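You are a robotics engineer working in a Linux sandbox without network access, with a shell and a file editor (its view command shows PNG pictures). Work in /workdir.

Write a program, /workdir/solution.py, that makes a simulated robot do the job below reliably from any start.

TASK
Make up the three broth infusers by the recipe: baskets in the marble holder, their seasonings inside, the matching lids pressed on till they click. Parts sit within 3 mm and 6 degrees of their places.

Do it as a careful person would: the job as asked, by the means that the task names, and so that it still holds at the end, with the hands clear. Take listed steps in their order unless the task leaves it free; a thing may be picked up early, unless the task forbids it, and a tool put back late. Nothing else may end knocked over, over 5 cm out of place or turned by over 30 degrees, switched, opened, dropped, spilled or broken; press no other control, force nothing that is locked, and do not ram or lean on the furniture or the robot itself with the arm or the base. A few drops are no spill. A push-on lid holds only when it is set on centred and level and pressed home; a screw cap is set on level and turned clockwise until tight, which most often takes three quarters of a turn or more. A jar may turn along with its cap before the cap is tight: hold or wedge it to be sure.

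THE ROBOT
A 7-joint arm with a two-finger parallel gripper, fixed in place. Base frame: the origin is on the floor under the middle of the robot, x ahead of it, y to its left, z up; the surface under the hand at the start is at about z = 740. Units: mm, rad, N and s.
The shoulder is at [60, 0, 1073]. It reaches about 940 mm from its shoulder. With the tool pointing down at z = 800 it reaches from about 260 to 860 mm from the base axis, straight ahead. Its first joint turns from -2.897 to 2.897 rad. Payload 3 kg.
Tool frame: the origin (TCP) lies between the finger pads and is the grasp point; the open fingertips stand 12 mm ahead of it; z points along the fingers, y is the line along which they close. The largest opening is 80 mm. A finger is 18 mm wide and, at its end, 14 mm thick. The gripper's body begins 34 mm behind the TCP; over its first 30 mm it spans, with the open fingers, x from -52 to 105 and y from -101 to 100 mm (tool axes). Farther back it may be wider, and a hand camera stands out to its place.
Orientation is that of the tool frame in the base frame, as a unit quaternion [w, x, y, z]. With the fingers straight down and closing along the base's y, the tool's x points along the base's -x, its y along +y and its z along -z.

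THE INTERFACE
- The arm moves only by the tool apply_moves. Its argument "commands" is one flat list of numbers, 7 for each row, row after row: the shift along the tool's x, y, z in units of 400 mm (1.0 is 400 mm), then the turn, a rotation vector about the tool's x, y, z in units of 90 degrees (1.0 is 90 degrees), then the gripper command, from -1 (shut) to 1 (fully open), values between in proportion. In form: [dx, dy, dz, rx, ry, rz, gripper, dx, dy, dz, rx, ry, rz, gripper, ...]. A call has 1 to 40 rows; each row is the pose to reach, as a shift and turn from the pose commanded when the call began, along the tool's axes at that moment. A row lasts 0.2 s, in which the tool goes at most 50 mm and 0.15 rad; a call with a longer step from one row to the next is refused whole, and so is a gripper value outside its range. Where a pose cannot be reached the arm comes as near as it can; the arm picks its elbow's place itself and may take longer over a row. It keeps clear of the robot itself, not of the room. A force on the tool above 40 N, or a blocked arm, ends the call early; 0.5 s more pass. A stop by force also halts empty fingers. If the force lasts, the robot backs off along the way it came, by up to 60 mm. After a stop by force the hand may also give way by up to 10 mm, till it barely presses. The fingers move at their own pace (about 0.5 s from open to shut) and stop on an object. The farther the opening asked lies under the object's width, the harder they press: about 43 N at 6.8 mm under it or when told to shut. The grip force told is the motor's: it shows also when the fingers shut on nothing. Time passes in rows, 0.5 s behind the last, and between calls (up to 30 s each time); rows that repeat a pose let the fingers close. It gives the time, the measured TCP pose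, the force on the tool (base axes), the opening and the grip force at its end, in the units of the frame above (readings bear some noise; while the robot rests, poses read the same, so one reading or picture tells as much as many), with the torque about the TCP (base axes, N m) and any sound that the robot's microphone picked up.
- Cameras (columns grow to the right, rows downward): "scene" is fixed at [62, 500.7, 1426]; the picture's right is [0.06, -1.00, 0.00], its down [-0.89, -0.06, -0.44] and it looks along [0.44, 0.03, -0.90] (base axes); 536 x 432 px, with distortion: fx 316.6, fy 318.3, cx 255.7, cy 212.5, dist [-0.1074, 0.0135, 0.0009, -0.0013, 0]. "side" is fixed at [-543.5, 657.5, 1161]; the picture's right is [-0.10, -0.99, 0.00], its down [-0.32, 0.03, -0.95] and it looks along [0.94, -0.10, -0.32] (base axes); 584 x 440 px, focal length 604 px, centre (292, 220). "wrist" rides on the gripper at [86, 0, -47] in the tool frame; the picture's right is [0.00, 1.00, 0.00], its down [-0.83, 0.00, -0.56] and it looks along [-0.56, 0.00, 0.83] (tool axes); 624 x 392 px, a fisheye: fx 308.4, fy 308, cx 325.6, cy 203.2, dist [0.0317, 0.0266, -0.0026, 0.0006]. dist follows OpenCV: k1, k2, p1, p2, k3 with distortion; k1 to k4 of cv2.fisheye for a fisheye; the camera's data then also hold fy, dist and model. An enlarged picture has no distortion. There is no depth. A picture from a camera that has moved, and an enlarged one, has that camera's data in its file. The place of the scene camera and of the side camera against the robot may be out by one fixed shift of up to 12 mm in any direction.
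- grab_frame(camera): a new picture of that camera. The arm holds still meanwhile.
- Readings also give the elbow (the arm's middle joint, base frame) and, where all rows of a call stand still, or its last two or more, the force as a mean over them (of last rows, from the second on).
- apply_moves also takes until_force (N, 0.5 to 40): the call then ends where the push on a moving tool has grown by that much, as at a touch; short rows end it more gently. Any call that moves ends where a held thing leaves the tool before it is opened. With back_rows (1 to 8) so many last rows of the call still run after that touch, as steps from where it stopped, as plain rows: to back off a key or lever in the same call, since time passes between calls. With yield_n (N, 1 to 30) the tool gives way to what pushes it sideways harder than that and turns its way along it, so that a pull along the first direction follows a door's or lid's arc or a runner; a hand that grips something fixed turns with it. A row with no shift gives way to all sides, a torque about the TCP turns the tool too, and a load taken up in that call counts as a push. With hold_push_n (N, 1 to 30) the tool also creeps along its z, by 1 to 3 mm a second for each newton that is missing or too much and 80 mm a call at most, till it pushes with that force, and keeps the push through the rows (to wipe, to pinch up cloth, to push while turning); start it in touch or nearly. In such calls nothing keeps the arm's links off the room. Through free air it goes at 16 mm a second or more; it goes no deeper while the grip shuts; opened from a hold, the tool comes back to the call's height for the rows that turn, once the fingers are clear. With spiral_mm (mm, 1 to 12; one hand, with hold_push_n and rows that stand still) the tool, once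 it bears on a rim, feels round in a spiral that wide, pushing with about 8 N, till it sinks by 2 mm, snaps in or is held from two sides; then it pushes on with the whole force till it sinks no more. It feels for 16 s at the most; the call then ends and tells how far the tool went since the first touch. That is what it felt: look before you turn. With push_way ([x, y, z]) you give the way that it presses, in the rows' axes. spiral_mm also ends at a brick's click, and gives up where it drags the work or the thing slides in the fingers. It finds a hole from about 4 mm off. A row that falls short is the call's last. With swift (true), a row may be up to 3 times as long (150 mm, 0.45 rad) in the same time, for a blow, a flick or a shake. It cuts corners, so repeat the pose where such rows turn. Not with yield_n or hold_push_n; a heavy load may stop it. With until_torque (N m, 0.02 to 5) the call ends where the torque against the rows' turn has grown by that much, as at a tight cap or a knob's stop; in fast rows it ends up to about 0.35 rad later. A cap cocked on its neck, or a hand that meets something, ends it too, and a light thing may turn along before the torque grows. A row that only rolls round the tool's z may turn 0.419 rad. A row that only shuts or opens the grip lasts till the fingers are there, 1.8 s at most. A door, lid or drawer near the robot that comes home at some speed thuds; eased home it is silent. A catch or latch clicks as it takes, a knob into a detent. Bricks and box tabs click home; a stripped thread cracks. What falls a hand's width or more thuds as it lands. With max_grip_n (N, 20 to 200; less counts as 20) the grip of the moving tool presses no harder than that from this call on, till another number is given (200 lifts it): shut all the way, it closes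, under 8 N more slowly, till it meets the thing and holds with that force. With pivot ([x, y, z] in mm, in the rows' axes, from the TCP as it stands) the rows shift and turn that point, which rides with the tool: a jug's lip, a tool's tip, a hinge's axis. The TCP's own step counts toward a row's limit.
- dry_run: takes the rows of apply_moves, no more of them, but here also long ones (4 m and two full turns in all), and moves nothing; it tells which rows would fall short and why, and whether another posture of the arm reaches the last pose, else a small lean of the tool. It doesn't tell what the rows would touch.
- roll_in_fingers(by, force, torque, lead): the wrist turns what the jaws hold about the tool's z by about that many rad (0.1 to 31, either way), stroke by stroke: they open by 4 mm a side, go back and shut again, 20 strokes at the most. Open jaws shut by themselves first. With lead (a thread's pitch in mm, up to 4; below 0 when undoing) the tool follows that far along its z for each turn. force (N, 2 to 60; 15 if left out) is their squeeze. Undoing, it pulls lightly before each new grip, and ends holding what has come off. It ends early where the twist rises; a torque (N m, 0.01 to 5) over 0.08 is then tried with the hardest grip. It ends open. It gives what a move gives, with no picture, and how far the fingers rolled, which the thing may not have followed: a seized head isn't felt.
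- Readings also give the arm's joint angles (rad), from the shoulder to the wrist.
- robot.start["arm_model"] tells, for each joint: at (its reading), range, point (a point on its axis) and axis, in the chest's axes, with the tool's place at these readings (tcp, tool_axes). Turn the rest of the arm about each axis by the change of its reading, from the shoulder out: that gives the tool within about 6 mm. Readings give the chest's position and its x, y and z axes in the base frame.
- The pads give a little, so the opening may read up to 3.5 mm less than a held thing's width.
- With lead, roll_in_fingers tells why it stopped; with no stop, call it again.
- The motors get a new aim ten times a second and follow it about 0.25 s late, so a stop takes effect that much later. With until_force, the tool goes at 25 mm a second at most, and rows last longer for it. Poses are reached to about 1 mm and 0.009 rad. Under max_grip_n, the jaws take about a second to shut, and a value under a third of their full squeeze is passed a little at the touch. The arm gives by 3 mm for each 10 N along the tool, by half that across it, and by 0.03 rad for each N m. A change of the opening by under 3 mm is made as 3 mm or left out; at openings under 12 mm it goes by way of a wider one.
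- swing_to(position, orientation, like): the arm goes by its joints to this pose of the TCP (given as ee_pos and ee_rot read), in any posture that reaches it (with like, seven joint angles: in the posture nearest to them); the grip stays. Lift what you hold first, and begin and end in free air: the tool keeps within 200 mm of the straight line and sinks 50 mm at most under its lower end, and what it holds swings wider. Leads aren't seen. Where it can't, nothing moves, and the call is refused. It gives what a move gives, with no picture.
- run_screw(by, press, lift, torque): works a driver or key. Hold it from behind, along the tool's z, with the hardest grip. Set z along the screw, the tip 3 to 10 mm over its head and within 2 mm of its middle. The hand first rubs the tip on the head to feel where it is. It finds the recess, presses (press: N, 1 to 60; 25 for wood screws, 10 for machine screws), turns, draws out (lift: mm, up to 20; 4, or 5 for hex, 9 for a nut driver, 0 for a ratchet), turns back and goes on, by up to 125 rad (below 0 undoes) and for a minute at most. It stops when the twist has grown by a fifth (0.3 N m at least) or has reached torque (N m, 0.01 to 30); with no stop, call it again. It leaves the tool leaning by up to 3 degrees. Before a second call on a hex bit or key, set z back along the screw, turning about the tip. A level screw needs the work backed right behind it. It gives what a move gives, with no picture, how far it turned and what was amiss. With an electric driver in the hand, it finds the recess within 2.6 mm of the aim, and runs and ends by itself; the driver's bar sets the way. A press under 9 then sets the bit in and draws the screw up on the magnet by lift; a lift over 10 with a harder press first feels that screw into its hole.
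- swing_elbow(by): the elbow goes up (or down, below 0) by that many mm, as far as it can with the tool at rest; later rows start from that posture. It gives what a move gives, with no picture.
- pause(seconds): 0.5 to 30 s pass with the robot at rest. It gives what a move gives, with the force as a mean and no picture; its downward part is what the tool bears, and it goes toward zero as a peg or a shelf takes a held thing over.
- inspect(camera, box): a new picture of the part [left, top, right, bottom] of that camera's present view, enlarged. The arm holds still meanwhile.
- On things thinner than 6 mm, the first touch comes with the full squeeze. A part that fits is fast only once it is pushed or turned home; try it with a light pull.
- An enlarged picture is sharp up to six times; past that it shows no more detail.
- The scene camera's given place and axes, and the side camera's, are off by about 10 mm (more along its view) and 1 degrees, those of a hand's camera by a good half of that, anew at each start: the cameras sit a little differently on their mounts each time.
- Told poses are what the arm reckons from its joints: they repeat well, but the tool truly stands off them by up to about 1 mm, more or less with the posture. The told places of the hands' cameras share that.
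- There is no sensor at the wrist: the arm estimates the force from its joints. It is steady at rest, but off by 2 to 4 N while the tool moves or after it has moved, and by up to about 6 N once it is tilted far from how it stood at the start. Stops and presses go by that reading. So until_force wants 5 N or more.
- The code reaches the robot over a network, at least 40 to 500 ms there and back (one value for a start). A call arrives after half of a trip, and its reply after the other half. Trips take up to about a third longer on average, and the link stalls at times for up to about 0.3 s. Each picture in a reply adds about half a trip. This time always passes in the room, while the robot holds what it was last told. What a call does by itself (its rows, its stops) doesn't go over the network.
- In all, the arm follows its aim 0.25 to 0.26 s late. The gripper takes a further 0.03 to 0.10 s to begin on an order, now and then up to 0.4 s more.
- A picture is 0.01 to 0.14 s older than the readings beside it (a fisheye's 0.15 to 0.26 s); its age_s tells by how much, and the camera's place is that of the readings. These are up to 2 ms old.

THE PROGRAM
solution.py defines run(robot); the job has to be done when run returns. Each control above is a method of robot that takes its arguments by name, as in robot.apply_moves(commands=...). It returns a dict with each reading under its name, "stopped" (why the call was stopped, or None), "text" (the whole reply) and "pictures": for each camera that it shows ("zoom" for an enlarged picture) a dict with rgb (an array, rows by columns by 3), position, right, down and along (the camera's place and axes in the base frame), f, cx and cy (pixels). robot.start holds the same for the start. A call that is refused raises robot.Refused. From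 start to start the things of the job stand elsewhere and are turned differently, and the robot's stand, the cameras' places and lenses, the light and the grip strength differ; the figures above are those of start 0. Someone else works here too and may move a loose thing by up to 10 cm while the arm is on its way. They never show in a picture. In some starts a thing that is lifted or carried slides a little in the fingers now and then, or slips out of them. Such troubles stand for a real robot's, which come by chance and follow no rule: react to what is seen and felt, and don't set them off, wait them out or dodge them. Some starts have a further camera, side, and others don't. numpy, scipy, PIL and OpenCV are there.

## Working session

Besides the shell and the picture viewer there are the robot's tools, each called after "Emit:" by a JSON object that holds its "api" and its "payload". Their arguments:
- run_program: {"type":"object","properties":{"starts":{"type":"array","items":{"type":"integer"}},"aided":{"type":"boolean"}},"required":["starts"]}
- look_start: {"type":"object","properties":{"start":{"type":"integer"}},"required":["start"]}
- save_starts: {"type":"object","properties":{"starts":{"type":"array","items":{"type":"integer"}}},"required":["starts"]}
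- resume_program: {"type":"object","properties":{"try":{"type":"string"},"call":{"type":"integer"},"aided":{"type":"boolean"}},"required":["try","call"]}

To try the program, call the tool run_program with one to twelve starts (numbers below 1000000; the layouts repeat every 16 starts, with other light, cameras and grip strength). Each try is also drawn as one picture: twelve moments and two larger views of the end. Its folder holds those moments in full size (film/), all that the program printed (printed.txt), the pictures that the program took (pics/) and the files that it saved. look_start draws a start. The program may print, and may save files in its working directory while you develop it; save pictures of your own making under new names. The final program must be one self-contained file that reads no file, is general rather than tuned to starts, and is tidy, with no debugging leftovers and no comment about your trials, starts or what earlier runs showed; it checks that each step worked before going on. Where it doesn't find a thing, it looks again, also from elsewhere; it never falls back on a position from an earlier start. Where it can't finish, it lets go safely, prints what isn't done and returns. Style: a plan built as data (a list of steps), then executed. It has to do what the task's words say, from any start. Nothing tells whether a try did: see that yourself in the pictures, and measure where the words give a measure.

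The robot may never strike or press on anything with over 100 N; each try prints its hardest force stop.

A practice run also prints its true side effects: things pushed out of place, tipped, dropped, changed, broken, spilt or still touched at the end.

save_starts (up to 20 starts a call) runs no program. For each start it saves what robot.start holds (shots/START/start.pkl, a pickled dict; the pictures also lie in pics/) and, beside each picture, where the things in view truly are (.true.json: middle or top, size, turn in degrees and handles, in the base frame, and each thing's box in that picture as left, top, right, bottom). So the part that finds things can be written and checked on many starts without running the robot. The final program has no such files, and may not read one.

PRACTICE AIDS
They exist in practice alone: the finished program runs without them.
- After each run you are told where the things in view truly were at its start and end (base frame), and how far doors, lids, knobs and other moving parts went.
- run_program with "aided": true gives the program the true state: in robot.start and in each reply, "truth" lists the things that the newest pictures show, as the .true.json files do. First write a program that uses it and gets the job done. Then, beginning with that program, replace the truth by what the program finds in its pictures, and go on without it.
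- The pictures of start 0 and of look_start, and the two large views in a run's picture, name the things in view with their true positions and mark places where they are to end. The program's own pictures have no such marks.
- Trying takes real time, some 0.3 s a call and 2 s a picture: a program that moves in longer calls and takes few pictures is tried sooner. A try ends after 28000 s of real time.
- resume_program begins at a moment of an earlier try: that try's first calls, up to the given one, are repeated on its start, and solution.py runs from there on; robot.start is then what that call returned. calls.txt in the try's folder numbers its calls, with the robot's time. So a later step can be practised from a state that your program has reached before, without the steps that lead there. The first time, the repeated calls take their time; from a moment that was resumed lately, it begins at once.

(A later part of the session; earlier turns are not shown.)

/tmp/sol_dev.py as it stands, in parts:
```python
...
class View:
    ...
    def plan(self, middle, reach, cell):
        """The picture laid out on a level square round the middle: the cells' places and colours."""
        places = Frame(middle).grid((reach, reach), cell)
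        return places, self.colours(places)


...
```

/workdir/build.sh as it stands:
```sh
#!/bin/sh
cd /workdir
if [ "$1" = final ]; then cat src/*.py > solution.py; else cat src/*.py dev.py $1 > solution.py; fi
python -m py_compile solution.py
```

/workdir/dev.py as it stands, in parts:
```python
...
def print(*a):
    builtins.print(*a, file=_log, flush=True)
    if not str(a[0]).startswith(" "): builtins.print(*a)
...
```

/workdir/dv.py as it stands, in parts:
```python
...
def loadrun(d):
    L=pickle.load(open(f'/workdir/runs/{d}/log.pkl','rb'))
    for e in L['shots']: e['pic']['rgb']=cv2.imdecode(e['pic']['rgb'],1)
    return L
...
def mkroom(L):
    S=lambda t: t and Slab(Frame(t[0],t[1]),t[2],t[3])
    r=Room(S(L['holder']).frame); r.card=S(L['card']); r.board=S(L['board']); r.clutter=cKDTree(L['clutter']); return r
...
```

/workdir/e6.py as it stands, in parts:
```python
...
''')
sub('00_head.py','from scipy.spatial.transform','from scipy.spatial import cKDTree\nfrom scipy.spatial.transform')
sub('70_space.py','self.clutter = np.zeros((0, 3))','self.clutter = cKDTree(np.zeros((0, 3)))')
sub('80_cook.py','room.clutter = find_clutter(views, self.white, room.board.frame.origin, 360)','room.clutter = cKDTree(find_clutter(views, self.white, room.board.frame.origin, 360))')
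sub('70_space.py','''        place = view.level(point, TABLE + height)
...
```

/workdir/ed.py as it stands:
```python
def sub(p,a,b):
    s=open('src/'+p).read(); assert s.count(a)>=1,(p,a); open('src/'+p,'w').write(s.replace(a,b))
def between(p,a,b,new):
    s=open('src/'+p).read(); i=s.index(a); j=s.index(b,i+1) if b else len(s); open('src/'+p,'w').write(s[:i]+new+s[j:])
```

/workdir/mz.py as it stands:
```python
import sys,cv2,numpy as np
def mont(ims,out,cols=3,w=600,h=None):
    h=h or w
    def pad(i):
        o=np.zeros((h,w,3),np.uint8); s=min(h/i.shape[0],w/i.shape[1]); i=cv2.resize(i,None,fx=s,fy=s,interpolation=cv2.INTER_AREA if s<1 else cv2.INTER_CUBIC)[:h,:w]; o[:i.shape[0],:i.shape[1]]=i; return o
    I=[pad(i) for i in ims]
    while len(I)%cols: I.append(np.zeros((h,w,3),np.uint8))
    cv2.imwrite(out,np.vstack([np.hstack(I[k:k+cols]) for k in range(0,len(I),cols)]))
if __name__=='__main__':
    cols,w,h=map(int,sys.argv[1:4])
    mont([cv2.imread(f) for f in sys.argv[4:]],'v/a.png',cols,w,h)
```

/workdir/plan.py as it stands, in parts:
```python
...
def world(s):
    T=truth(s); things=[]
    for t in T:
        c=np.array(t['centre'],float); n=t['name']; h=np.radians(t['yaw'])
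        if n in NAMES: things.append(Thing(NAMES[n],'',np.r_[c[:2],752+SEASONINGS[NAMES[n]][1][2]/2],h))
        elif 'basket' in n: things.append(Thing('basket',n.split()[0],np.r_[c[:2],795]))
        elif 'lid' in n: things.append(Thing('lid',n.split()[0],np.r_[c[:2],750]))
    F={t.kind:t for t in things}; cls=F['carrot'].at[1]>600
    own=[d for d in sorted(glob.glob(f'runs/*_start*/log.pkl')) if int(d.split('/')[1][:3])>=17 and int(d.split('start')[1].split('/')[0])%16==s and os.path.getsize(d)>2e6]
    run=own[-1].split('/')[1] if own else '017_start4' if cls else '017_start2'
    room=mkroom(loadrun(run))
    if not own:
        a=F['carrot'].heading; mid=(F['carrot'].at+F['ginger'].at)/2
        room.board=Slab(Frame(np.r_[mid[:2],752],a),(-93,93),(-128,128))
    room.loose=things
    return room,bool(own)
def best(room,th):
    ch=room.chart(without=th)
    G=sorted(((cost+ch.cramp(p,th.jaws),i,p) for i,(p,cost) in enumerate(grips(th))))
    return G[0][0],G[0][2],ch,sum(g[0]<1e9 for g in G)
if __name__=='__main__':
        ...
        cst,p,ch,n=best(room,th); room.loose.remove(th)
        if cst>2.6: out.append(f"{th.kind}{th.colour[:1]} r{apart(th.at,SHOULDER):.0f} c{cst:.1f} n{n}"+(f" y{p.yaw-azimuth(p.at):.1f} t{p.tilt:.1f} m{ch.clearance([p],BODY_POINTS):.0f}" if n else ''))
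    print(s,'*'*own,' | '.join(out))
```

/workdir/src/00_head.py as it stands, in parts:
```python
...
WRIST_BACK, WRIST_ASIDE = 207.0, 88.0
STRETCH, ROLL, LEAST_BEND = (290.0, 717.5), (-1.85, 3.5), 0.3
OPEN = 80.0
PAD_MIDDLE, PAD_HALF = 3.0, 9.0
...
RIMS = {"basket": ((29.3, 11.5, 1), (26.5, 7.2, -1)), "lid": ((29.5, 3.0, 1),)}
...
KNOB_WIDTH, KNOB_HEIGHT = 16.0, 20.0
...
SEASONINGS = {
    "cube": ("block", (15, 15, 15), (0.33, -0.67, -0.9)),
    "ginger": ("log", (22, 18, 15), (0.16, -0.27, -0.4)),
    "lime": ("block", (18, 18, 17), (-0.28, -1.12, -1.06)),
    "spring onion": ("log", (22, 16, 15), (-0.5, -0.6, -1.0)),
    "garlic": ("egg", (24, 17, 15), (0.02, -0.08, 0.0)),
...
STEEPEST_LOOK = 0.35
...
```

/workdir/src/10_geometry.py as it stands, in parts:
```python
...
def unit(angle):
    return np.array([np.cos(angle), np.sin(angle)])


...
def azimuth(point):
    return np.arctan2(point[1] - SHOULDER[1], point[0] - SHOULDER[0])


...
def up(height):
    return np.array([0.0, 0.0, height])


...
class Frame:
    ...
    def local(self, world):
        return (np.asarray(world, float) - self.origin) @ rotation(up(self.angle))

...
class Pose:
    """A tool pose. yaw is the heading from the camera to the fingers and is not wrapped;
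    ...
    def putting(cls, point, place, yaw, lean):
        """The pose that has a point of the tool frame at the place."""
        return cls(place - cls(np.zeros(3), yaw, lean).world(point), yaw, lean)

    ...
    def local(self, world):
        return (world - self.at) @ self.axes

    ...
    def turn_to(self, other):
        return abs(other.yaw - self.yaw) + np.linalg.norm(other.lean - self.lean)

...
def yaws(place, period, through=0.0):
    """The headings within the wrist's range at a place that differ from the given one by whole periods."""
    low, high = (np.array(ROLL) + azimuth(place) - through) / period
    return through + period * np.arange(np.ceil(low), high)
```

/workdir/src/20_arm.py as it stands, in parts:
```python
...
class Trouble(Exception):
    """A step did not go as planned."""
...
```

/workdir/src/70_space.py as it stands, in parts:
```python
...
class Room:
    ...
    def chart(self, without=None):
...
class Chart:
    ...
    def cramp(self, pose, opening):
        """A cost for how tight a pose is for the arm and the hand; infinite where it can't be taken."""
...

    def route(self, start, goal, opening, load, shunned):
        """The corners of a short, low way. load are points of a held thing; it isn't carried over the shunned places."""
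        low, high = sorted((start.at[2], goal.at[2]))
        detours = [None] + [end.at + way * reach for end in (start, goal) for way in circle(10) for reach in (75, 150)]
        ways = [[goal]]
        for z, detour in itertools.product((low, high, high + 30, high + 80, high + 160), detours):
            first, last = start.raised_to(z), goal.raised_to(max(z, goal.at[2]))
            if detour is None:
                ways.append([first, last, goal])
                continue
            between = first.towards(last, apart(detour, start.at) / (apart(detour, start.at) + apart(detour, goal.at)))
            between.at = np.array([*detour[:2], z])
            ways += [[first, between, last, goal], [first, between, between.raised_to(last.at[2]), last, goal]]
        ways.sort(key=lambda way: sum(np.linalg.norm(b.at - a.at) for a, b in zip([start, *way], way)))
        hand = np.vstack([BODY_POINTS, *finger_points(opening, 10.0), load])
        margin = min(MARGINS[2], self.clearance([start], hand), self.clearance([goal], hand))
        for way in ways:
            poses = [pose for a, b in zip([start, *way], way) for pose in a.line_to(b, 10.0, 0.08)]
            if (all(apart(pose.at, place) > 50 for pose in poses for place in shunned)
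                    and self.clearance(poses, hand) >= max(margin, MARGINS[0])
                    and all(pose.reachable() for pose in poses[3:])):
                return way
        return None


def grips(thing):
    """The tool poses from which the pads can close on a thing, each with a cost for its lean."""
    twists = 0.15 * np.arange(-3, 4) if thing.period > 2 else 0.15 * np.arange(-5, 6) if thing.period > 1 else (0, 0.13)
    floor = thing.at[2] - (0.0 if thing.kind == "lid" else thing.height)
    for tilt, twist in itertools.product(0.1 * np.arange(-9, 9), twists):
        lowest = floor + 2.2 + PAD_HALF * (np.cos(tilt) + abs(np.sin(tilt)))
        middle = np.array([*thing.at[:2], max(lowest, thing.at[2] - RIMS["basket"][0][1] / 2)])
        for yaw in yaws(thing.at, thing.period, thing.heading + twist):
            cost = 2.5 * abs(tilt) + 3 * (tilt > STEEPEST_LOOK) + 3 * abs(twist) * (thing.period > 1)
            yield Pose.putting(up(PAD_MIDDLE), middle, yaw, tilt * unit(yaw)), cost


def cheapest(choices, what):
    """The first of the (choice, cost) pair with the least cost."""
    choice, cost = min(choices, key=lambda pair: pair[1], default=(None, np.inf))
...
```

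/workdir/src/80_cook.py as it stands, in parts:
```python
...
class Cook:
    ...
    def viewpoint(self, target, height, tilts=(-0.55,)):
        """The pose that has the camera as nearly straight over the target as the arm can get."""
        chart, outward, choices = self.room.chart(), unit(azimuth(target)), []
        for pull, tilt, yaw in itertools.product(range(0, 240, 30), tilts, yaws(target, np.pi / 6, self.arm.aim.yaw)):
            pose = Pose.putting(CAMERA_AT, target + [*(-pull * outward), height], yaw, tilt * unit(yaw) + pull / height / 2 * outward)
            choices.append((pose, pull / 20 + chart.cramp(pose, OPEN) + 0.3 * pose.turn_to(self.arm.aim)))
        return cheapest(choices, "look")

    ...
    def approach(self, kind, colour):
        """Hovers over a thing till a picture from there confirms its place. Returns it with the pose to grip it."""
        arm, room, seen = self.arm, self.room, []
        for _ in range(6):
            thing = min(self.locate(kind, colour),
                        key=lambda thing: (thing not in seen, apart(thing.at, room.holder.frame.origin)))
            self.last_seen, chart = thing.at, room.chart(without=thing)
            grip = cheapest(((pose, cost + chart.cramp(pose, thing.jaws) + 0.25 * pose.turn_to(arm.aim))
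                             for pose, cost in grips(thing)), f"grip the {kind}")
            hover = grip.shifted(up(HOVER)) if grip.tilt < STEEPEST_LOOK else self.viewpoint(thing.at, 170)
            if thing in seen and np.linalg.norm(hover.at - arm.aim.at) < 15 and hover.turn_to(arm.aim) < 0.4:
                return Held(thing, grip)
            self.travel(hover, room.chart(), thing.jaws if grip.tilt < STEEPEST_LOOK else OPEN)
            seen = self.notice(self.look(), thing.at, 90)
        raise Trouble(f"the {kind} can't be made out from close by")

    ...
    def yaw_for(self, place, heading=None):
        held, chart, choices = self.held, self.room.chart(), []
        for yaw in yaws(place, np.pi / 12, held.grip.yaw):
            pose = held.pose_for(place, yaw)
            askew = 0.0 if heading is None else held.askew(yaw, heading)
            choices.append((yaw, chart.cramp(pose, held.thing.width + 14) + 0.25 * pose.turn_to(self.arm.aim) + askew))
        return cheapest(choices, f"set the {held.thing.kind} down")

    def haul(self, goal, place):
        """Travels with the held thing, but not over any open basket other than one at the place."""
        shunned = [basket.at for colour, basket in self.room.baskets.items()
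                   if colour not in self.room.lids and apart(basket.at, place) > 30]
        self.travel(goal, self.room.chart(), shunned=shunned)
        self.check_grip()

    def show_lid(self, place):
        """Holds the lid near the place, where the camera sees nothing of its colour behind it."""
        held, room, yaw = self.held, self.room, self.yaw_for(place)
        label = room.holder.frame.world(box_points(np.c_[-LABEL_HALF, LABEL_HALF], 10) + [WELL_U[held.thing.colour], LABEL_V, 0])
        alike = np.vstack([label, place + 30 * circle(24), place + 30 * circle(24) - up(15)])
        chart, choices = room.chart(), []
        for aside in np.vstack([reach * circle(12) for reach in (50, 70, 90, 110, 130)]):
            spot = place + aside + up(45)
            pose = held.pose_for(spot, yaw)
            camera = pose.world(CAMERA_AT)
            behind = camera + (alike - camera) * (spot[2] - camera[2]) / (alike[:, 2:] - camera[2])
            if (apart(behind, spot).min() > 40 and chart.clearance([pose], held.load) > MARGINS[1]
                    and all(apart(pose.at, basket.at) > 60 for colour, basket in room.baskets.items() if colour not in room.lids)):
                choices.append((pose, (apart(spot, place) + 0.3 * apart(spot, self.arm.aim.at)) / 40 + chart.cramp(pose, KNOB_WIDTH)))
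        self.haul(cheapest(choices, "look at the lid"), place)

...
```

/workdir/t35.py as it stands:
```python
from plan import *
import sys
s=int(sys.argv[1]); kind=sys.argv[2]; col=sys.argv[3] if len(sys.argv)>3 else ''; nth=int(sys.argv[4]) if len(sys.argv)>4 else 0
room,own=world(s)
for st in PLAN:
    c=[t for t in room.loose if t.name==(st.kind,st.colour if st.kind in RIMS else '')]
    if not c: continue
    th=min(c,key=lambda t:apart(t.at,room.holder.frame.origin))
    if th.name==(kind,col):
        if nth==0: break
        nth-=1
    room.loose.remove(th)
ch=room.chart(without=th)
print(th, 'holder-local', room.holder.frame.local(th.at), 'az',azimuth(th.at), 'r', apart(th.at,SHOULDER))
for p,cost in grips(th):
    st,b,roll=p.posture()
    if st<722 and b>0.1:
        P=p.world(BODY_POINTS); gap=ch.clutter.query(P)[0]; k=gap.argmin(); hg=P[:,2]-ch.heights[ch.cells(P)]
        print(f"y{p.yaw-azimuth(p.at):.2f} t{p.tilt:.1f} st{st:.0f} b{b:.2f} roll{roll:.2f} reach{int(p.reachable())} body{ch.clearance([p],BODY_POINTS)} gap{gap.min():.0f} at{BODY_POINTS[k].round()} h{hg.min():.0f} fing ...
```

```bash
cd /workdir && cat > e7.py <<'E'
from ed import *
sub('00_head.py','(-1.85, 3.5), 0.3','(-1.85, 3.58), 0.3')
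between('70_space.py','def grips(thing):',None,'''def grips(thing):
    """The tool poses from which the pads can close on a thing, each with a cost for how far it is from square and upright."""
    twists = 0.15 * np.arange(-3, 4) if thing.period > 2 else 0.15 * np.arange(-5, 6) if thing.period > 1 else (0, 0.13)
    lists = (0.0, -0.15, 0.15) if thing.kind in SEASONINGS else (0.0,)
    floor = thing.at[2] - (0.0 if thing.kind == "lid" else thing.height)
    for tilt, twist, aside in itertools.product(0.1 * np.arange(-9, 9), twists, lists):
        lowest = floor + 2.2 + PAD_HALF * (np.cos(tilt) + abs(np.sin(tilt))) + abs(aside) * (thing.width / 2 + 14)
        middle = np.array([*thing.at[:2], max(lowest, thing.at[2] - RIMS["basket"][0][1] / 2)])
        for yaw in yaws(thing.at, thing.period, thing.heading + twist):
            cost = 2.5 * abs(tilt) + 3 * (tilt > STEEPEST_LOOK) + 3 * abs(twist) * (thing.period > 1) + 15 * abs(aside)
            yield Pose.putting(up(PAD_MIDDLE), middle, yaw, tilt * unit(yaw) + aside * unit(yaw + np.pi / 2)), cost


''')
sub('70_space.py','''    def route(self, start''','''    def roomiest(self, choices, opening, what):
        """Of (pose, cost) pairs, the pose for which that cost and its cramp together are least."""
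        best, least = None, np.inf
        for pose, cost in sorted(choices, key=lambda pair: pair[1]):
            total = cost + self.cramp(pose, opening) if cost < least else np.inf
            if total < least:
                best, least = pose, total
        if not best:
            raise Trouble(f"no room to {what}")
        return best

    def route(self, start''')
f='80_cook.py'
sub(f,'''        chart, outward, choices = self.room.chart(), unit(azimuth(target)), []''','''        outward, choices = unit(azimuth(target)), []''')
sub(f,'''pull / 20 + chart.cramp(pose, OPEN) + 0.3 * pose.turn_to(self.arm.aim)))
        return cheapest(choices, "look")''','''pull / 20 + 0.3 * pose.turn_to(self.arm.aim)))
        return self.room.chart().roomiest(choices, OPEN, "look")''')
sub(f,'''            self.last_seen, chart = thing.at, room.chart(without=thing)
            grip = cheapest(((pose, cost + chart.cramp(pose, thing.jaws) + 0.25 * pose.turn_to(arm.aim))
                             for pose, cost in grips(thing)), f"grip the {kind}")''','''            self.last_seen = thing.at
            choices = [(pose, cost + 0.25 * pose.turn_to(arm.aim)) for pose, cost in grips(thing)]
            grip = room.chart(without=thing).roomiest(choices, thing.jaws, f"grip the {kind}")''')
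sub(f,'''        held, chart, choices = self.held, self.room.chart(), []
        for yaw''','''        held, choices = self.held, []
        for yaw''')
sub(f,'''            choices.append((yaw, chart.cramp(pose, held.thing.width + 14) + 0.25 * pose.turn_to(self.arm.aim) + askew))
        return cheapest(choices, f"set the {held.thing.kind} down")''','''            choices.append((pose, 0.25 * pose.turn_to(self.arm.aim) + askew))
        return self.room.chart().roomiest(choices, held.thing.width + 14, f"set the {held.thing.kind} down").yaw''')
sub(f,'''/ 40 + chart.cramp(pose, KNOB_WIDTH)))
        self.haul(cheapest(choices, "look at the lid"), place)''','''/ 40))
        self.haul(chart.roomiest(choices, KNOB_WIDTH, "look at the lid"), place)''')
E
python e7.py && python - <<'E'
import re
s=open('/workdir/plan.py').read()
s=s.replace('''    G=sorted(((cost+ch.cramp(p,th.jaws),i,p) for i,(p,cost) in enumerate(grips(th))))
    return G[0][0],G[0][2],ch,sum(g[0]<1e9 for g in G)''','''    G=list(grips(th))
    try: p=ch.roomiest(G,th.jaws,'')
    except Trouble: return np.inf,None,ch,0
    return [c for q,c in G if q is p][0]+ch.cramp(p,th.jaws),p,ch,1''').replace('t{p.tilt:.1f} m','t{p.tilt:.1f} s{p.lean@unit(p.yaw+np.pi/2):.2f} m').replace(' n{n}','').replace('cst>2.6','cst>3.5')
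open('/workdir/plan.py','w').write(s)
E
grep -n cheapest src/*.py; time python plan.py
```

```text
0  
1 * cube r859 c5.3 y3.4 t-0.4 s-0.00 m6
2 * basketr r861 c6.0 y0.7 t0.6 s-0.00 m20
3  cube r851 c3.6 y3.4 t-0.4 s-0.00 m12
4 * cube r874 c4.2 y3.3 t-0.5 s-0.00 m12
5 * cube r844 c3.6 y3.4 t-0.3 s-0.00 m20
6  cube r850 c3.7 y3.3 t-0.5 s-0.00 m12
7  
8  basketr r850 c5.3 y0.6 t0.5 s0.00 m20 | cube r854 c4.1 y3.4 t-0.4 s-0.00 m12
9  
10  basketr r847 c5.9 y0.7 t0.7 s0.00 m12 | cube r847 c3.7 y3.4 t-0.3 s-0.00 m20
11  basketr r867 cinf
12  basketr r855 c5.3 y0.5 t0.6 s0.00 m20 | cube r845 c3.6 y3.4 t-0.3 s-0.00 m20
13  cube r870 c3.7 y3.4 t-0.5 s-0.00 m12 | lidy r879 cinf
14  cube r857 cinf | lidy r852 c5.9 y0.5 t0.5 s-0.00 m12
15  cube r853 c3.8 y2.7 t-0.4 s-0.00 m12
real	0m38.072s
user	0m37.857s
sys	0m0.391s
```

```bash
cd /workdir && ./build.sh
```

```text
(no output)
```

Emit:
{"api": "run_program", "payload": {"starts": [1,11,13,14]}}

```text
start 1: the program ran to its end; ended at 547 s after 272 calls; force stops 0; side effects: none; picture: runs/021_start1/film.png
truly, at the start (base frame, mm): yellow infuser basket middle [722.0, -82.0, 767.0], turned -88.0 degrees; bouillon cube middle [769.0, 485.0, 759.0], turned -104.0 degrees; ginger chunk middle [713.0, 422.0, 760.0], turned -91.0 degrees; lime chunk middle [657.0, 358.0, 761.0], turned -78.0 degrees; spring onion chunk middle [589.0, 474.0, 760.0], turned -65.0 degrees; red infuser basket middle [896.0, -90.0, 767.0], turned -75.0 degrees; bouillon cube middle [772.0, 425.0, 759.0], turned -102.0 degrees; small peeled clove middle [649.0, 478.0, 760.0], turned -89.0 degrees; lemongrass chunk middle [597.0, 354.0, 759.0], turned -76.0 degrees; red cherry pepper middle [716.0, 362.0, 760.0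], turned -63.0 degrees; green infuser basket middle [545.0, -81.0, 767.0], turned -114.0 degrees; bouillon cube middle [776.0, 365.0, 759.0], turned -100.0 degrees; carrot chunk middle [653.0, 418.0, 759.0], turned -87.0 degrees; mushroom cap middle [593.0, 414.0, 760.0], turned -74.0 degrees; small shallot middle [709.0, 481.0, 760.0], turned -111.0 degrees; yellow infuser lid middle [838.0, -185.0, 755.0], turned -111.0 degrees
truly, at the end (base frame, mm): yellow infuser basket middle [727.0, 202.0, 777.0], turned -87.0 degrees; bouillon cube middle [733.0, 186.0, 761.0], turned -38.0 degrees; ginger chunk middle [741.0, 204.0, 774.0], turned 11.0 degrees; lime chunk middle [710.0, 202.0, 763.0], turned -97.0 degrees; spring onion chunk middle [733.0, 207.0, 762.0], turned 59.0 degrees; red infuser basket middle [726.0, 109.0, 777.0], turned -121.0 degrees; bouillon cube middle [733.0, 97.0, 761.0], turned -95.0 degrees; small peeled clove middle [730.0, 128.0, 763.0], turned 164.0 degrees; lemongrass chunk middle [739.0, 113.0, 761.0], turned 180.0 degrees; red cherry pepper middle [709.0, 115.0, 761.0], turned 105.0 degrees; green infuser basket middle [727.0, 18.0, 777.0], turned -114.0 degrees; bouillon cube middle [735.0, 10.0, 761.0], turned -113.0 degrees; carrot chunk middle [729.0, 34.0, 764.0], turned -176.0 degrees; mushroom cap middle [715.0, 7.0, 766.0], turned -15.0 degrees; small shallot middle [711.0, 24.0, 761.0], turned -89.0 degrees; yellow infuser lid middle [727.0, 202.0, 813.0], turned -111.0 degrees

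start 11: the program ran to its end; ended at 127 s after 58 calls; force stops 0; side effects: none; picture: runs/021_start11/film.png
truly, at the start (base frame, mm): yellow infuser basket middle [575.0, 439.0, 767.0], turned -27.0 degrees; bouillon cube middle [130.0, 827.0, 759.0], turned -46.0 degrees; ginger chunk middle [155.0, 746.0, 760.0], turned -33.0 degrees; lime chunk middle [180.0, 665.0, 761.0], turned -20.0 degrees; spring onion chunk middle [45.0, 668.0, 760.0], turned -7.0 degrees; red infuser basket middle [673.0, 613.0, 767.0], turned -27.0 degrees; bouillon cube middle [183.0, 799.0, 759.0], turned -44.0 degrees; small peeled clove middle [74.0, 721.0, 760.0], turned -31.0 degrees; lemongrass chunk middle [151.0, 612.0, 759.0], turned -18.0 degrees; red cherry pepper middle [208.0, 718.0, 760.0], turned -5.0 degrees; green infuser basket middle [430.0, 389.0, 767.0], turned -28.0 degrees; bouillon cube middle [236.0, 770.0, 759.0], turned -42.0 degrees; carrot chunk middle [127.0, 693.0, 759.0], turned -29.0 degrees; mushroom cap middle [98.0, 640.0, 760.0], turned -16.0 degrees; small shallot middle [102.0, 774.0, 760.0], turned -53.0 degrees; yellow infuser lid middle [749.0, 475.0, 755.0], turned -29.0 degrees
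truly, at the end (base frame, mm): yellow infuser basket middle [575.0, 439.0, 767.0], turned -27.0 degrees; bouillon cube middle [130.0, 827.0, 759.0], turned -46.0 degrees; ginger chunk middle [155.0, 746.0, 760.0], turned -33.0 degrees; lime chunk middle [180.0, 665.0, 761.0], turned -20.0 degrees; spring onion chunk middle [45.0, 668.0, 760.0], turned -7.0 degrees; red infuser basket middle [673.0, 613.0, 767.0], turned -27.0 degrees; bouillon cube middle [183.0, 799.0, 759.0], turned -44.0 degrees; small peeled clove middle [74.0, 721.0, 760.0], turned -31.0 degrees; lemongrass chunk middle [151.0, 612.0, 759.0], turned -18.0 degrees; red cherry pepper middle [208.0, 718.0, 760.0], turned -5.0 degrees; green infuser basket middle [501.0, 526.0, 777.0], turned -26.0 degrees; bouillon cube middle [236.0, 770.0, 759.0], turned -42.0 degrees; carrot chunk middle [127.0, 693.0, 759.0], turned -29.0 degrees; mushroom cap middle [98.0, 640.0, 760.0], turned -16.0 degrees; small shallot middle [102.0, 774.0, 760.0], turned -53.0 degrees; yellow infuser lid middle [749.0, 475.0, 755.0], turned -29.0 degrees
Could not seat the basket of the green infuser: stopped in row 4: the held thing left the tool; the commanded pose is now the measured one.
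Could not seat the basket of the red infuser: no room to grip the basket.
Could not seat the basket of the red infuser: no room to grip the basket.
Could not seat the basket of the red infuser: no room to grip the basket.
Could not seat the basket of the red infuser: no room to grip the basket.
Could not seat the basket of the red infuser: no room to grip the basket.
Not done: seat the basket of the red infuser.
Not done: seat the basket of the yellow infuser.
Not done: add the cube of the green infuser.
Not done: add the cube of the red infuser.
Not done: add the cube of the yellow infuser.
Not done: add the spring onion of the yellow infuser.
Not done: add the lime of the yellow infuser.
Not done: add the ginger of the yellow infuser.
Not done: add the chilli of the red infuser.
Not done: add the lemongrass of the red infuser.
Not done: add the garlic of the red infuser.
Not done: add the shallot of the green infuser.
Not done: add the mushroom of the green infuser.
Not done: add the carrot of the green infuser.
Not done: press the lid of the green infuser.
Not done: press the lid of the red infuser.
Not done: press the lid of the yellow infuser.

start 13: the program ran to its end; ended at 621 s after 288 calls; force stops 0; side effects: none; picture: runs/021_start13/film.png
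truly, at the start (base frame, mm): yellow infuser basket middle [568.0, 440.0, 767.0], turned -42.0 degrees; bouillon cube middle [226.0, 854.0, 759.0], turned -78.0 degrees; ginger chunk middle [205.0, 772.0, 760.0], turned -65.0 degrees; lime chunk middle [183.0, 690.0, 761.0], turned -52.0 degrees; spring onion chunk middle [71.0, 763.0, 760.0], turned -39.0 degrees; red infuser basket middle [637.0, 488.0, 767.0], turned -52.0 degrees; bouillon cube middle [256.0, 802.0, 759.0], turned -76.0 degrees; small peeled clove middle [123.0, 793.0, 760.0], turned -63.0 degrees; lemongrass chunk middle [131.0, 659.0, 759.0], turned -50.0 degrees; red cherry pepper middle [235.0, 720.0, 760.0], turned -37.0 degrees; green infuser basket middle [527.0, 373.0, 767.0], turned -44.0 degrees; bouillon cube middle [287.0, 750.0, 759.0], turned -74.0 degrees; carrot chunk middle [153.0, 741.0, 759.0], turned -61.0 degrees; mushroom cap middle [101.0, 711.0, 760.0], turned -48.0 degrees; small shallot middle [174.0, 823.0, 760.0], turned -85.0 degrees; yellow infuser lid middle [741.0, 555.0, 755.0], turned -65.0 degrees
truly, at the end (base frame, mm): yellow infuser basket middle [370.0, 656.0, 777.0], turned -42.0 degrees; bouillon cube middle [448.0, 594.0, 761.0], turned -167.0 degrees; ginger chunk middle [377.0, 670.0, 775.0], turned -118.0 degrees; lime chunk middle [359.0, 668.0, 763.0], turned -102.0 degrees; spring onion chunk middle [360.0, 641.0, 764.0], turned -61.0 degrees; red infuser basket middle [435.0, 592.0, 777.0], turned -48.0 degrees; bouillon cube middle [509.0, 525.0, 761.0], turned -149.0 degrees; small peeled clove middle [443.0, 609.0, 766.0], turned -134.0 degrees; lemongrass chunk middle [432.0, 595.0, 766.0], turned -71.0 degrees; red cherry pepper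 middle [418.0, 586.0, 761.0], turned 136.0 degrees; green infuser basket middle [500.0, 526.0, 777.0], turned -41.0 degrees; bouillon cube middle [380.0, 657.0, 761.0], turned -62.0 degrees; carrot chunk middle [500.0, 542.0, 764.0], turned 16.0 degrees; mushroom cap middle [498.0, 509.0, 764.0], turned 130.0 degrees; small shallot middle [486.0, 528.0, 762.0], turned -29.0 degrees; yellow infuser lid middle [741.0, 555.0, 755.0], turned -65.0 degrees
Could not add the cube of the green infuser: stopped in row 8: the force on the tool changed by as much as was asked; the commanded pose now lies on the row's line, as far along as the tool got.
Could not press the lid of the green infuser: stopped in row 4: the held thing left the tool; the commanded pose is now the measured one.
Could not press the lid of the yellow infuser: no room to grip the lid.
Could not press the lid of the yellow infuser: no room to grip the lid.
Could not press the lid of the yellow infuser: no room to grip the lid.
Could not press the lid of the yellow infuser: no room to grip the lid.
Could not press the lid of the yellow infuser: no room to grip the lid.
Not done: press the lid of the yellow infuser.

start 14: the program ran to its end; ended at 198 s after 100 calls; force stops 0; side effects: none; picture: runs/021_start14/film.png
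truly, at the start (base frame, mm): yellow infuser basket middle [728.0, -88.0, 767.0], turned -110.0 degrees; bouillon cube middle [769.0, 481.0, 759.0], turned -111.0 degrees; ginger chunk middle [706.0, 424.0, 760.0], turned -98.0 degrees; lime chunk middle [643.0, 367.0, 761.0], turned -85.0 degrees; spring onion chunk middle [589.0, 490.0, 760.0], turned -72.0 degrees; red infuser basket middle [814.0, -97.0, 767.0], turned -87.0 degrees; bouillon cube middle [766.0, 421.0, 759.0], turned -109.0 degrees; small peeled clove middle [649.0, 487.0, 760.0], turned -96.0 degrees; lemongrass chunk middle [583.0, 371.0, 759.0], turned -83.0 degrees; red cherry pepper middle [702.0, 364.0, 760.0], turned -70.0 degrees; green infuser basket middle [526.0, -6.0, 767.0], turned -100.0 degrees; bouillon cube middle [762.0, 361.0, 759.0], turned -107.0 degrees; carrot chunk middle [646.0, 427.0, 759.0], turned -94.0 degrees; mushroom cap middle [586.0, 431.0, 760.0], turned -81.0 degrees; small shallot middle [709.0, 484.0, 760.0], turned -118.0 degrees; yellow infuser lid middle [905.0, -110.0, 755.0], turned -82.0 degrees
truly, at the end (base frame, mm): yellow infuser basket middle [726.0, 202.0, 777.0], turned -110.0 degrees; bouillon cube middle [769.0, 481.0, 759.0], turned -111.0 degrees; ginger chunk middle [706.0, 424.0, 760.0], turned -98.0 degrees; lime chunk middle [643.0, 367.0, 761.0], turned -85.0 degrees; spring onion chunk middle [589.0, 490.0, 760.0], turned -72.0 degrees; red infuser basket middle [725.0, 110.0, 777.0], turned -87.0 degrees; bouillon cube middle [729.0, 97.0, 761.0], turned -149.0 degrees; small peeled clove middle [649.0, 487.0, 760.0], turned -96.0 degrees; lemongrass chunk middle [583.0, 371.0, 759.0], turned -83.0 degrees; red cherry pepper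 middle [702.0, 364.0, 760.0], turned -70.0 degrees; green infuser basket middle [726.0, 18.0, 777.0], turned -100.0 degrees; bouillon cube middle [732.0, 11.0, 761.0], turned -96.0 degrees; carrot chunk middle [646.0, 427.0, 759.0], turned -94.0 degrees; mushroom cap middle [586.0, 431.0, 760.0], turned -81.0 degrees; small shallot middle [709.0, 484.0, 760.0], turned -118.0 degrees; yellow infuser lid middle [905.0, -110.0, 755.0], turned -82.0 degrees
Could not add the cube of the yellow infuser: no room to grip the cube.
Could not add the cube of the yellow infuser: no room to grip the cube.
Could not add the cube of the yellow infuser: no room to grip the cube.
Could not add the cube of the yellow infuser: no room to grip the cube.
Could not add the cube of the yellow infuser: no room to grip the cube.
Not done: add the cube of the yellow infuser.
Not done: add the spring onion of the yellow infuser.
Not done: add the lime of the yellow infuser.
Not done: add the ginger of the yellow infuser.
Not done: add the chilli of the red infuser.
Not done: add the lemongrass of the red infuser.
Not done: add the garlic of the red infuser.
Not done: add the shallot of the green infuser.
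Not done: add the mushroom of the green infuser.
Not done: add the carrot of the green infuser.
Not done: press the lid of the green infuser.
Not done: press the lid of the red infuser.
Not done: press the lid of the yellow infuser.
```

```bash
cd /workdir && cat t24.py; grep -n "look\|==" runs/021_start11/log.txt | head -30 | tr '\n' ' '; python - <<'E'
from dv import *
for r in ('021_start11','021_start13','021_start14','021_start1'):
    L=loadrun(r); room=mkroom(L); H=room.holder.frame
    print(r,'card corner',H.local(room.card.frame.origin).round(),round(room.card.frame.angle-H.angle,2), room.card.frame.origin.round())
E
```

```text
from dv import *
import sys
L=loadrun(sys.argv[1]); ks=list(map(int,sys.argv[2:]))
ims=[]
for k in ks:
    im=u8(L['shots'][k]['pic']['rgb'].astype('f4'),1.3); cv2.putText(im,str(k),(5,20),0,.7,(0,255,255),2); ims.append(im)
mont(ims,'v/a.png',2 if len(ks)<7 else 3,624 if len(ks)<7 else 500,392 if len(ks)<7 else 314)
2:  2 look 0 4:  4 look 1 6:  6 look 2 8:  8 look 3 10:  10 look 4 12:  12 look 5 14:  14 look 6 16:  16 look 7 18:  18 look 8 20:  20 look 9 22:  22 look 10 24:  24 look 11 25:  == seat the basket of the green infuser cpu 20 27:  26 look 12 37:  35 look 13 40:  37 look 14 42:  39 look 15 48:  45 look 16 57:  52 look 17 59:  == seat the basket of the red infuser cpu 23 021_start11 card corner [ 89.  82. -30.] 0.05 [557. 586. 740.]
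021_start13 card corner [165. 138. -30.] -0.02 [649. 573. 740.]
021_start14 card corner [158. 132. -30.] 0.11 [857. -47. 740.]
021_start1 card corner [151. 157. -30.] 0.13 [884. -40. 740.]
```

View /workdir/runs/021_start11/film.png

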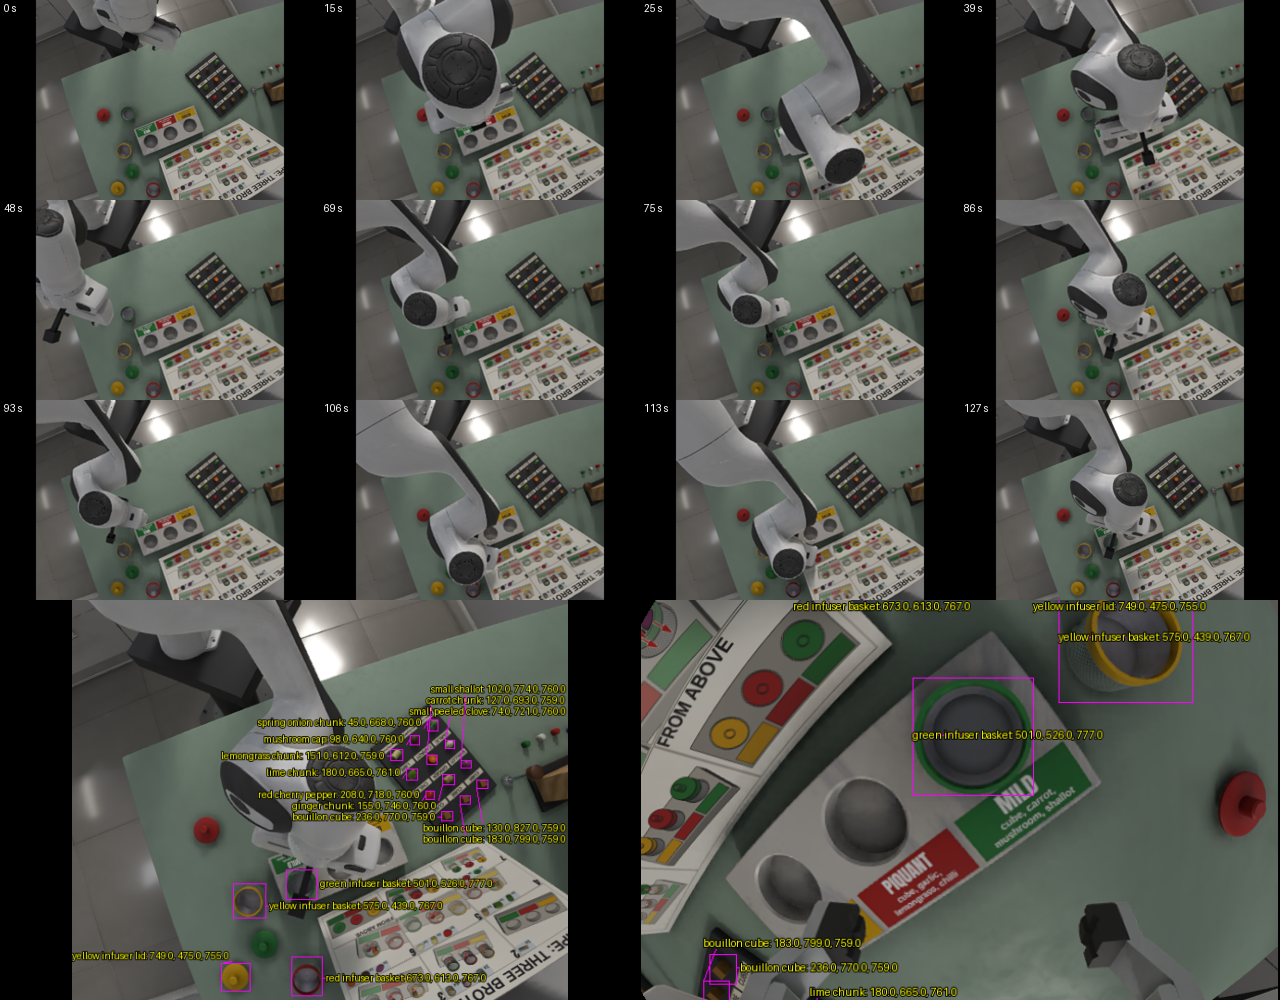

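```bash
cd /workdir && sed -i 's/os.path.getsize(d)>2e6/os.path.getsize(d)>1e6/' plan.py && sed -i 's/if st<722 and b>0.1:/if st<719 and b>0.1 and abs(p.lean@unit(p.yaw+np.pi\/2))<0.01:/' t35.py && python t35.py 11 basket red | cut -c1-130 > /tmp/a; wc -l /tmp/a; awk 'NR==1 || NR%3==0' /tmp/a | head -40;  python t35.py 13 lid yellow | cut -c1-130 > /tmp/b; wc -l /tmp/b; awk 'NR==1 || NR%2==0' /tmp/b | head -30
```

```text
93 /tmp/a
Thing(kind='basket', colour='red', at=array([673., 613., 795.]), heading=0.0, misfit=0.0) holder-local [152.18 183.35  24.99] az 0
y2.62 t-0.9 st706 b0.43 roll1.62 reach0 body0.0 gap408 at[ -60.  -60. -260.] h-155 fing0.0 c2.2
y3.53 t-0.9 st718 b0.38 roll4.19 reach0 body0.0 gap513 at[ -45.  -90. -170.] h-4 fing6.0 c2.2
y2.88 t-0.8 st719 b0.37 roll2.64 reach0 body0.0 gap451 at[ -60.  -60. -260.] h-112 fing0.0 c2.0
y2.75 t-0.8 st707 b0.34 roll2.04 reach1 body0.0 gap439 at[ -60.  -60. -260.] h-136 fing0.0 c2.0
y2.62 t-0.7 st703 b0.47 roll1.96 reach1 body0.0 gap431 at[ -60.  -60. -260.] h-162 fing0.0 c1.8
y3.40 t-0.7 st697 b0.26 roll3.90 reach0 body0.0 gap511 at[   6. -102.  -86.] h-35 fing1.5 c1.8
y3.01 t-0.7 st693 b0.18 roll2.73 reach0 body0.0 gap475 at[ -60.  -60. -260.] h-97 fing0.0 c1.8
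y2.62 t-0.6 st707 b0.55 roll2.15 reach1 body0.0 gap446 at[ -60.  -60. -260.] h-168 fing0.0 c1.5
y3.40 t-0.6 st699 b0.37 roll3.74 reach0 body0.0 gap511 at[  -6. -102.  -86.] h-41 fing1.5 c1.5
y3.01 t-0.6 st696 b0.31 roll2.81 reach1 body0.0 gap481 at[ -45.  -90. -170.] h-103 fing0.0 c1.5
y2.62 t-0.5 st714 b0.67 roll2.31 reach1 body0.0 gap463 at[ -60.  -60. -260.] h-174 fing0.0 c1.2
y3.40 t-0.5 st706 b0.52 roll3.61 reach0 body0.0 gap511 at[ -18. -102.  -86.] h-48 fing1.5 c1.2
y3.27 t-0.5 st704 b0.48 roll3.38 reach1 body0.0 gap503 at[ -18. -102. -112.] h-66 fing0.0 c1.2
y3.14 t-0.4 st715 b0.68 roll3.14 reach1 body0.0 gap500 at[ -18. -102. -112.] h-93 fing0.0 c1.0
y3.27 t-0.4 st716 b0.70 roll3.33 reach1 body0.0 gap505 at[ -18. -102. -112.] h-73 fing0.0 c1.0
y0.26 t0.4 st717 b0.74 roll0.37 reach1 body0.0 gap509 at[  15.  105. -112.] h-55 fing0.0 c4.0
y-0.52 t0.5 st714 b0.67 roll-0.83 reach1 body0.0 gap456 at[  45.  105. -170.] h-174 fing0.0 c4.2
y0.26 t0.5 st706 b0.52 roll0.47 reach1 body0.0 gap509 at[  15.  105. -112.] h-48 fing1.5 c4.2
y-0.13 t0.5 st704 b0.48 roll-0.24 reach1 body0.0 gap473 at[  45.  105. -170.] h-110 fing0.0 c4.2
y-0.52 t0.6 st707 b0.55 roll-0.99 reach1 body0.0 gap446 at[  60.   60. -260.] h-168 fing0.0 c4.5
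y0.26 t0.6 st699 b0.37 roll0.60 reach1 body0.0 gap509 at[  15.  105. -112.] h-41 fing1.5 c4.5
y-0.39 t0.6 st702 b0.45 roll-0.82 reach1 body0.0 gap450 at[  45.  105. -170.] h-148 fing0.0 c4.5
y0.39 t0.6 st702 b0.45 roll0.82 reach1 body0.0 gap514 at[-18. 102. -34.] h-27 fing1.5 c4.5
y-0.52 t0.7 st703 b0.47 roll-1.18 reach1 body0.0 gap431 at[  60.   60. -260.] h-162 fing0.0 c4.8
y0.26 t0.7 st697 b0.26 roll0.75 reach0 body0.0 gap504 at[  45.  105. -170.] h-35 fing1.5 c4.8
y-0.66 t0.7 st708 b0.59 roll-1.30 reach1 body0.0 gap416 at[  60.   60. -260.] h-177 fing0.0 c4.8
y0.13 t0.7 st693 b0.18 roll0.41 reach0 body0.0 gap496 at[  45.  105. -141.] h-53 fing0.0 c4.8
y-0.79 t0.8 st713 b0.70 roll-1.52 reach1 body0.0 gap389 at[  60.   60. -260.] h-195 fing0.0 c5.0
y0.26 t0.8 st719 b0.37 roll0.50 reach0 body0.0 gap496 at[  45.  105. -170.] h-29 fing1.5 c5.0
y-0.66 t0.8 st706 b0.56 roll-1.47 reach1 body0.0 gap401 at[  60.   60. -260.] h-177 fing0.0 c5.0
y0.66 t0.8 st706 b0.56 roll1.47 reach1 body1.5 gap525 at[-18. 102. -34.] h6 fing6.0 c5.0
43 /tmp/b
Thing(kind='lid', colour='yellow', at=array([741., 555., 750.]), heading=0.0, misfit=0.0) holder-local [242.78 190.17 -19.95] az 0
y2.59 t-0.9 st719 b0.51 roll1.77 reach0 body0.0 gap497 at[ -60.  -60. -260.] h-111 fing12.0 c2.2
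y3.51 t-0.8 st719 b0.38 roll4.02 reach0 body6.0 gap619 at[  18. -102.  -60.] h20 fing12.0 c2.0
y3.11 t-0.8 st714 b0.16 roll3.40 reach0 body0.0 gap583 at[ -45.  -90. -170.] h-26 fing12.0 c2.0
y2.98 t-0.7 st709 b0.24 roll2.66 reach0 body0.0 gap572 at[ -45.  -90. -170.] h-56 fing12.0 c1.8
y3.51 t-0.7 st713 b0.39 roll4.02 reach0 body6.0 gap619 at[  18. -102.  -73.] h27 fing12.0 c1.8
y2.85 t-0.7 st712 b0.33 roll2.38 reach1 body0.0 gap556 at[ -60.  -60. -260.] h-77 fing12.0 c1.8
y3.37 t-0.7 st710 b0.29 roll3.79 reach0 body1.5 gap609 at[ -18. -102. -112.] h10 fing12.0 c1.8
y2.98 t-0.6 st713 b0.39 roll2.79 reach1 body0.0 gap578 at[ -45.  -90. -170.] h-62 fing12.0 c1.5
y3.51 t-0.6 st717 b0.51 roll3.84 reach0 body6.0 gap619 at[   6. -102.  -73.] h24 fing12.0 c1.5
y3.11 t-0.6 st712 b0.36 roll3.07 reach1 body0.0 gap590 at[ -45.  -90. -170.] h-38 fing12.0 c1.5
y-0.42 t0.6 st718 b0.57 roll-0.77 reach0 body0.0 gap550 at[  60.   60. -260.] h-104 fing12.0 c4.5
y0.10 t0.6 st712 b0.38 roll0.23 reach1 body0.0 gap590 at[  45.  105. -170.] h-15 fing12.0 c4.5
y-0.29 t0.6 st715 b0.46 roll-0.59 reach1 body0.0 gap557 at[  45.  105. -170.] h-83 fing12.0 c4.5
y0.23 t0.6 st714 b0.43 roll0.49 reach1 body0.0 gap605 at[  45.  105. -141.] h3 fing12.0 c4.5
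y-0.16 t0.7 st709 b0.24 roll-0.48 reach0 body0.0 gap559 at[  45.  105. -170.] h-56 fing12.0 c4.8
y0.36 t0.7 st713 b0.39 roll0.88 reach1 body0.0 gap617 at[ -15.  105. -112.] h-8 fing12.0 c4.8
y-0.29 t0.7 st712 b0.33 roll-0.76 reach1 body0.0 gap549 at[  45.  105. -170.] h-77 fing12.0 c4.8
y0.23 t0.7 st710 b0.29 roll0.64 reach0 body0.0 gap605 at[  45.  105. -141.] h-8 fing12.0 c4.8
y-0.42 t0.8 st717 b0.40 roll-1.07 reach1 body0.0 gap525 at[  60.   60. -260.] h-95 fing12.0 c5.0
y0.63 t0.8 st719 b0.60 roll1.29 reach0 body0.0 gap626 at[-18. 102. -34.] h-19 fing12.0 c5.0
y-0.03 t0.8 st714 b0.16 roll0.25 reach0 body0.0 gap569 at[  45.  105. -170.] h-26 fing12.0 c5.0
```

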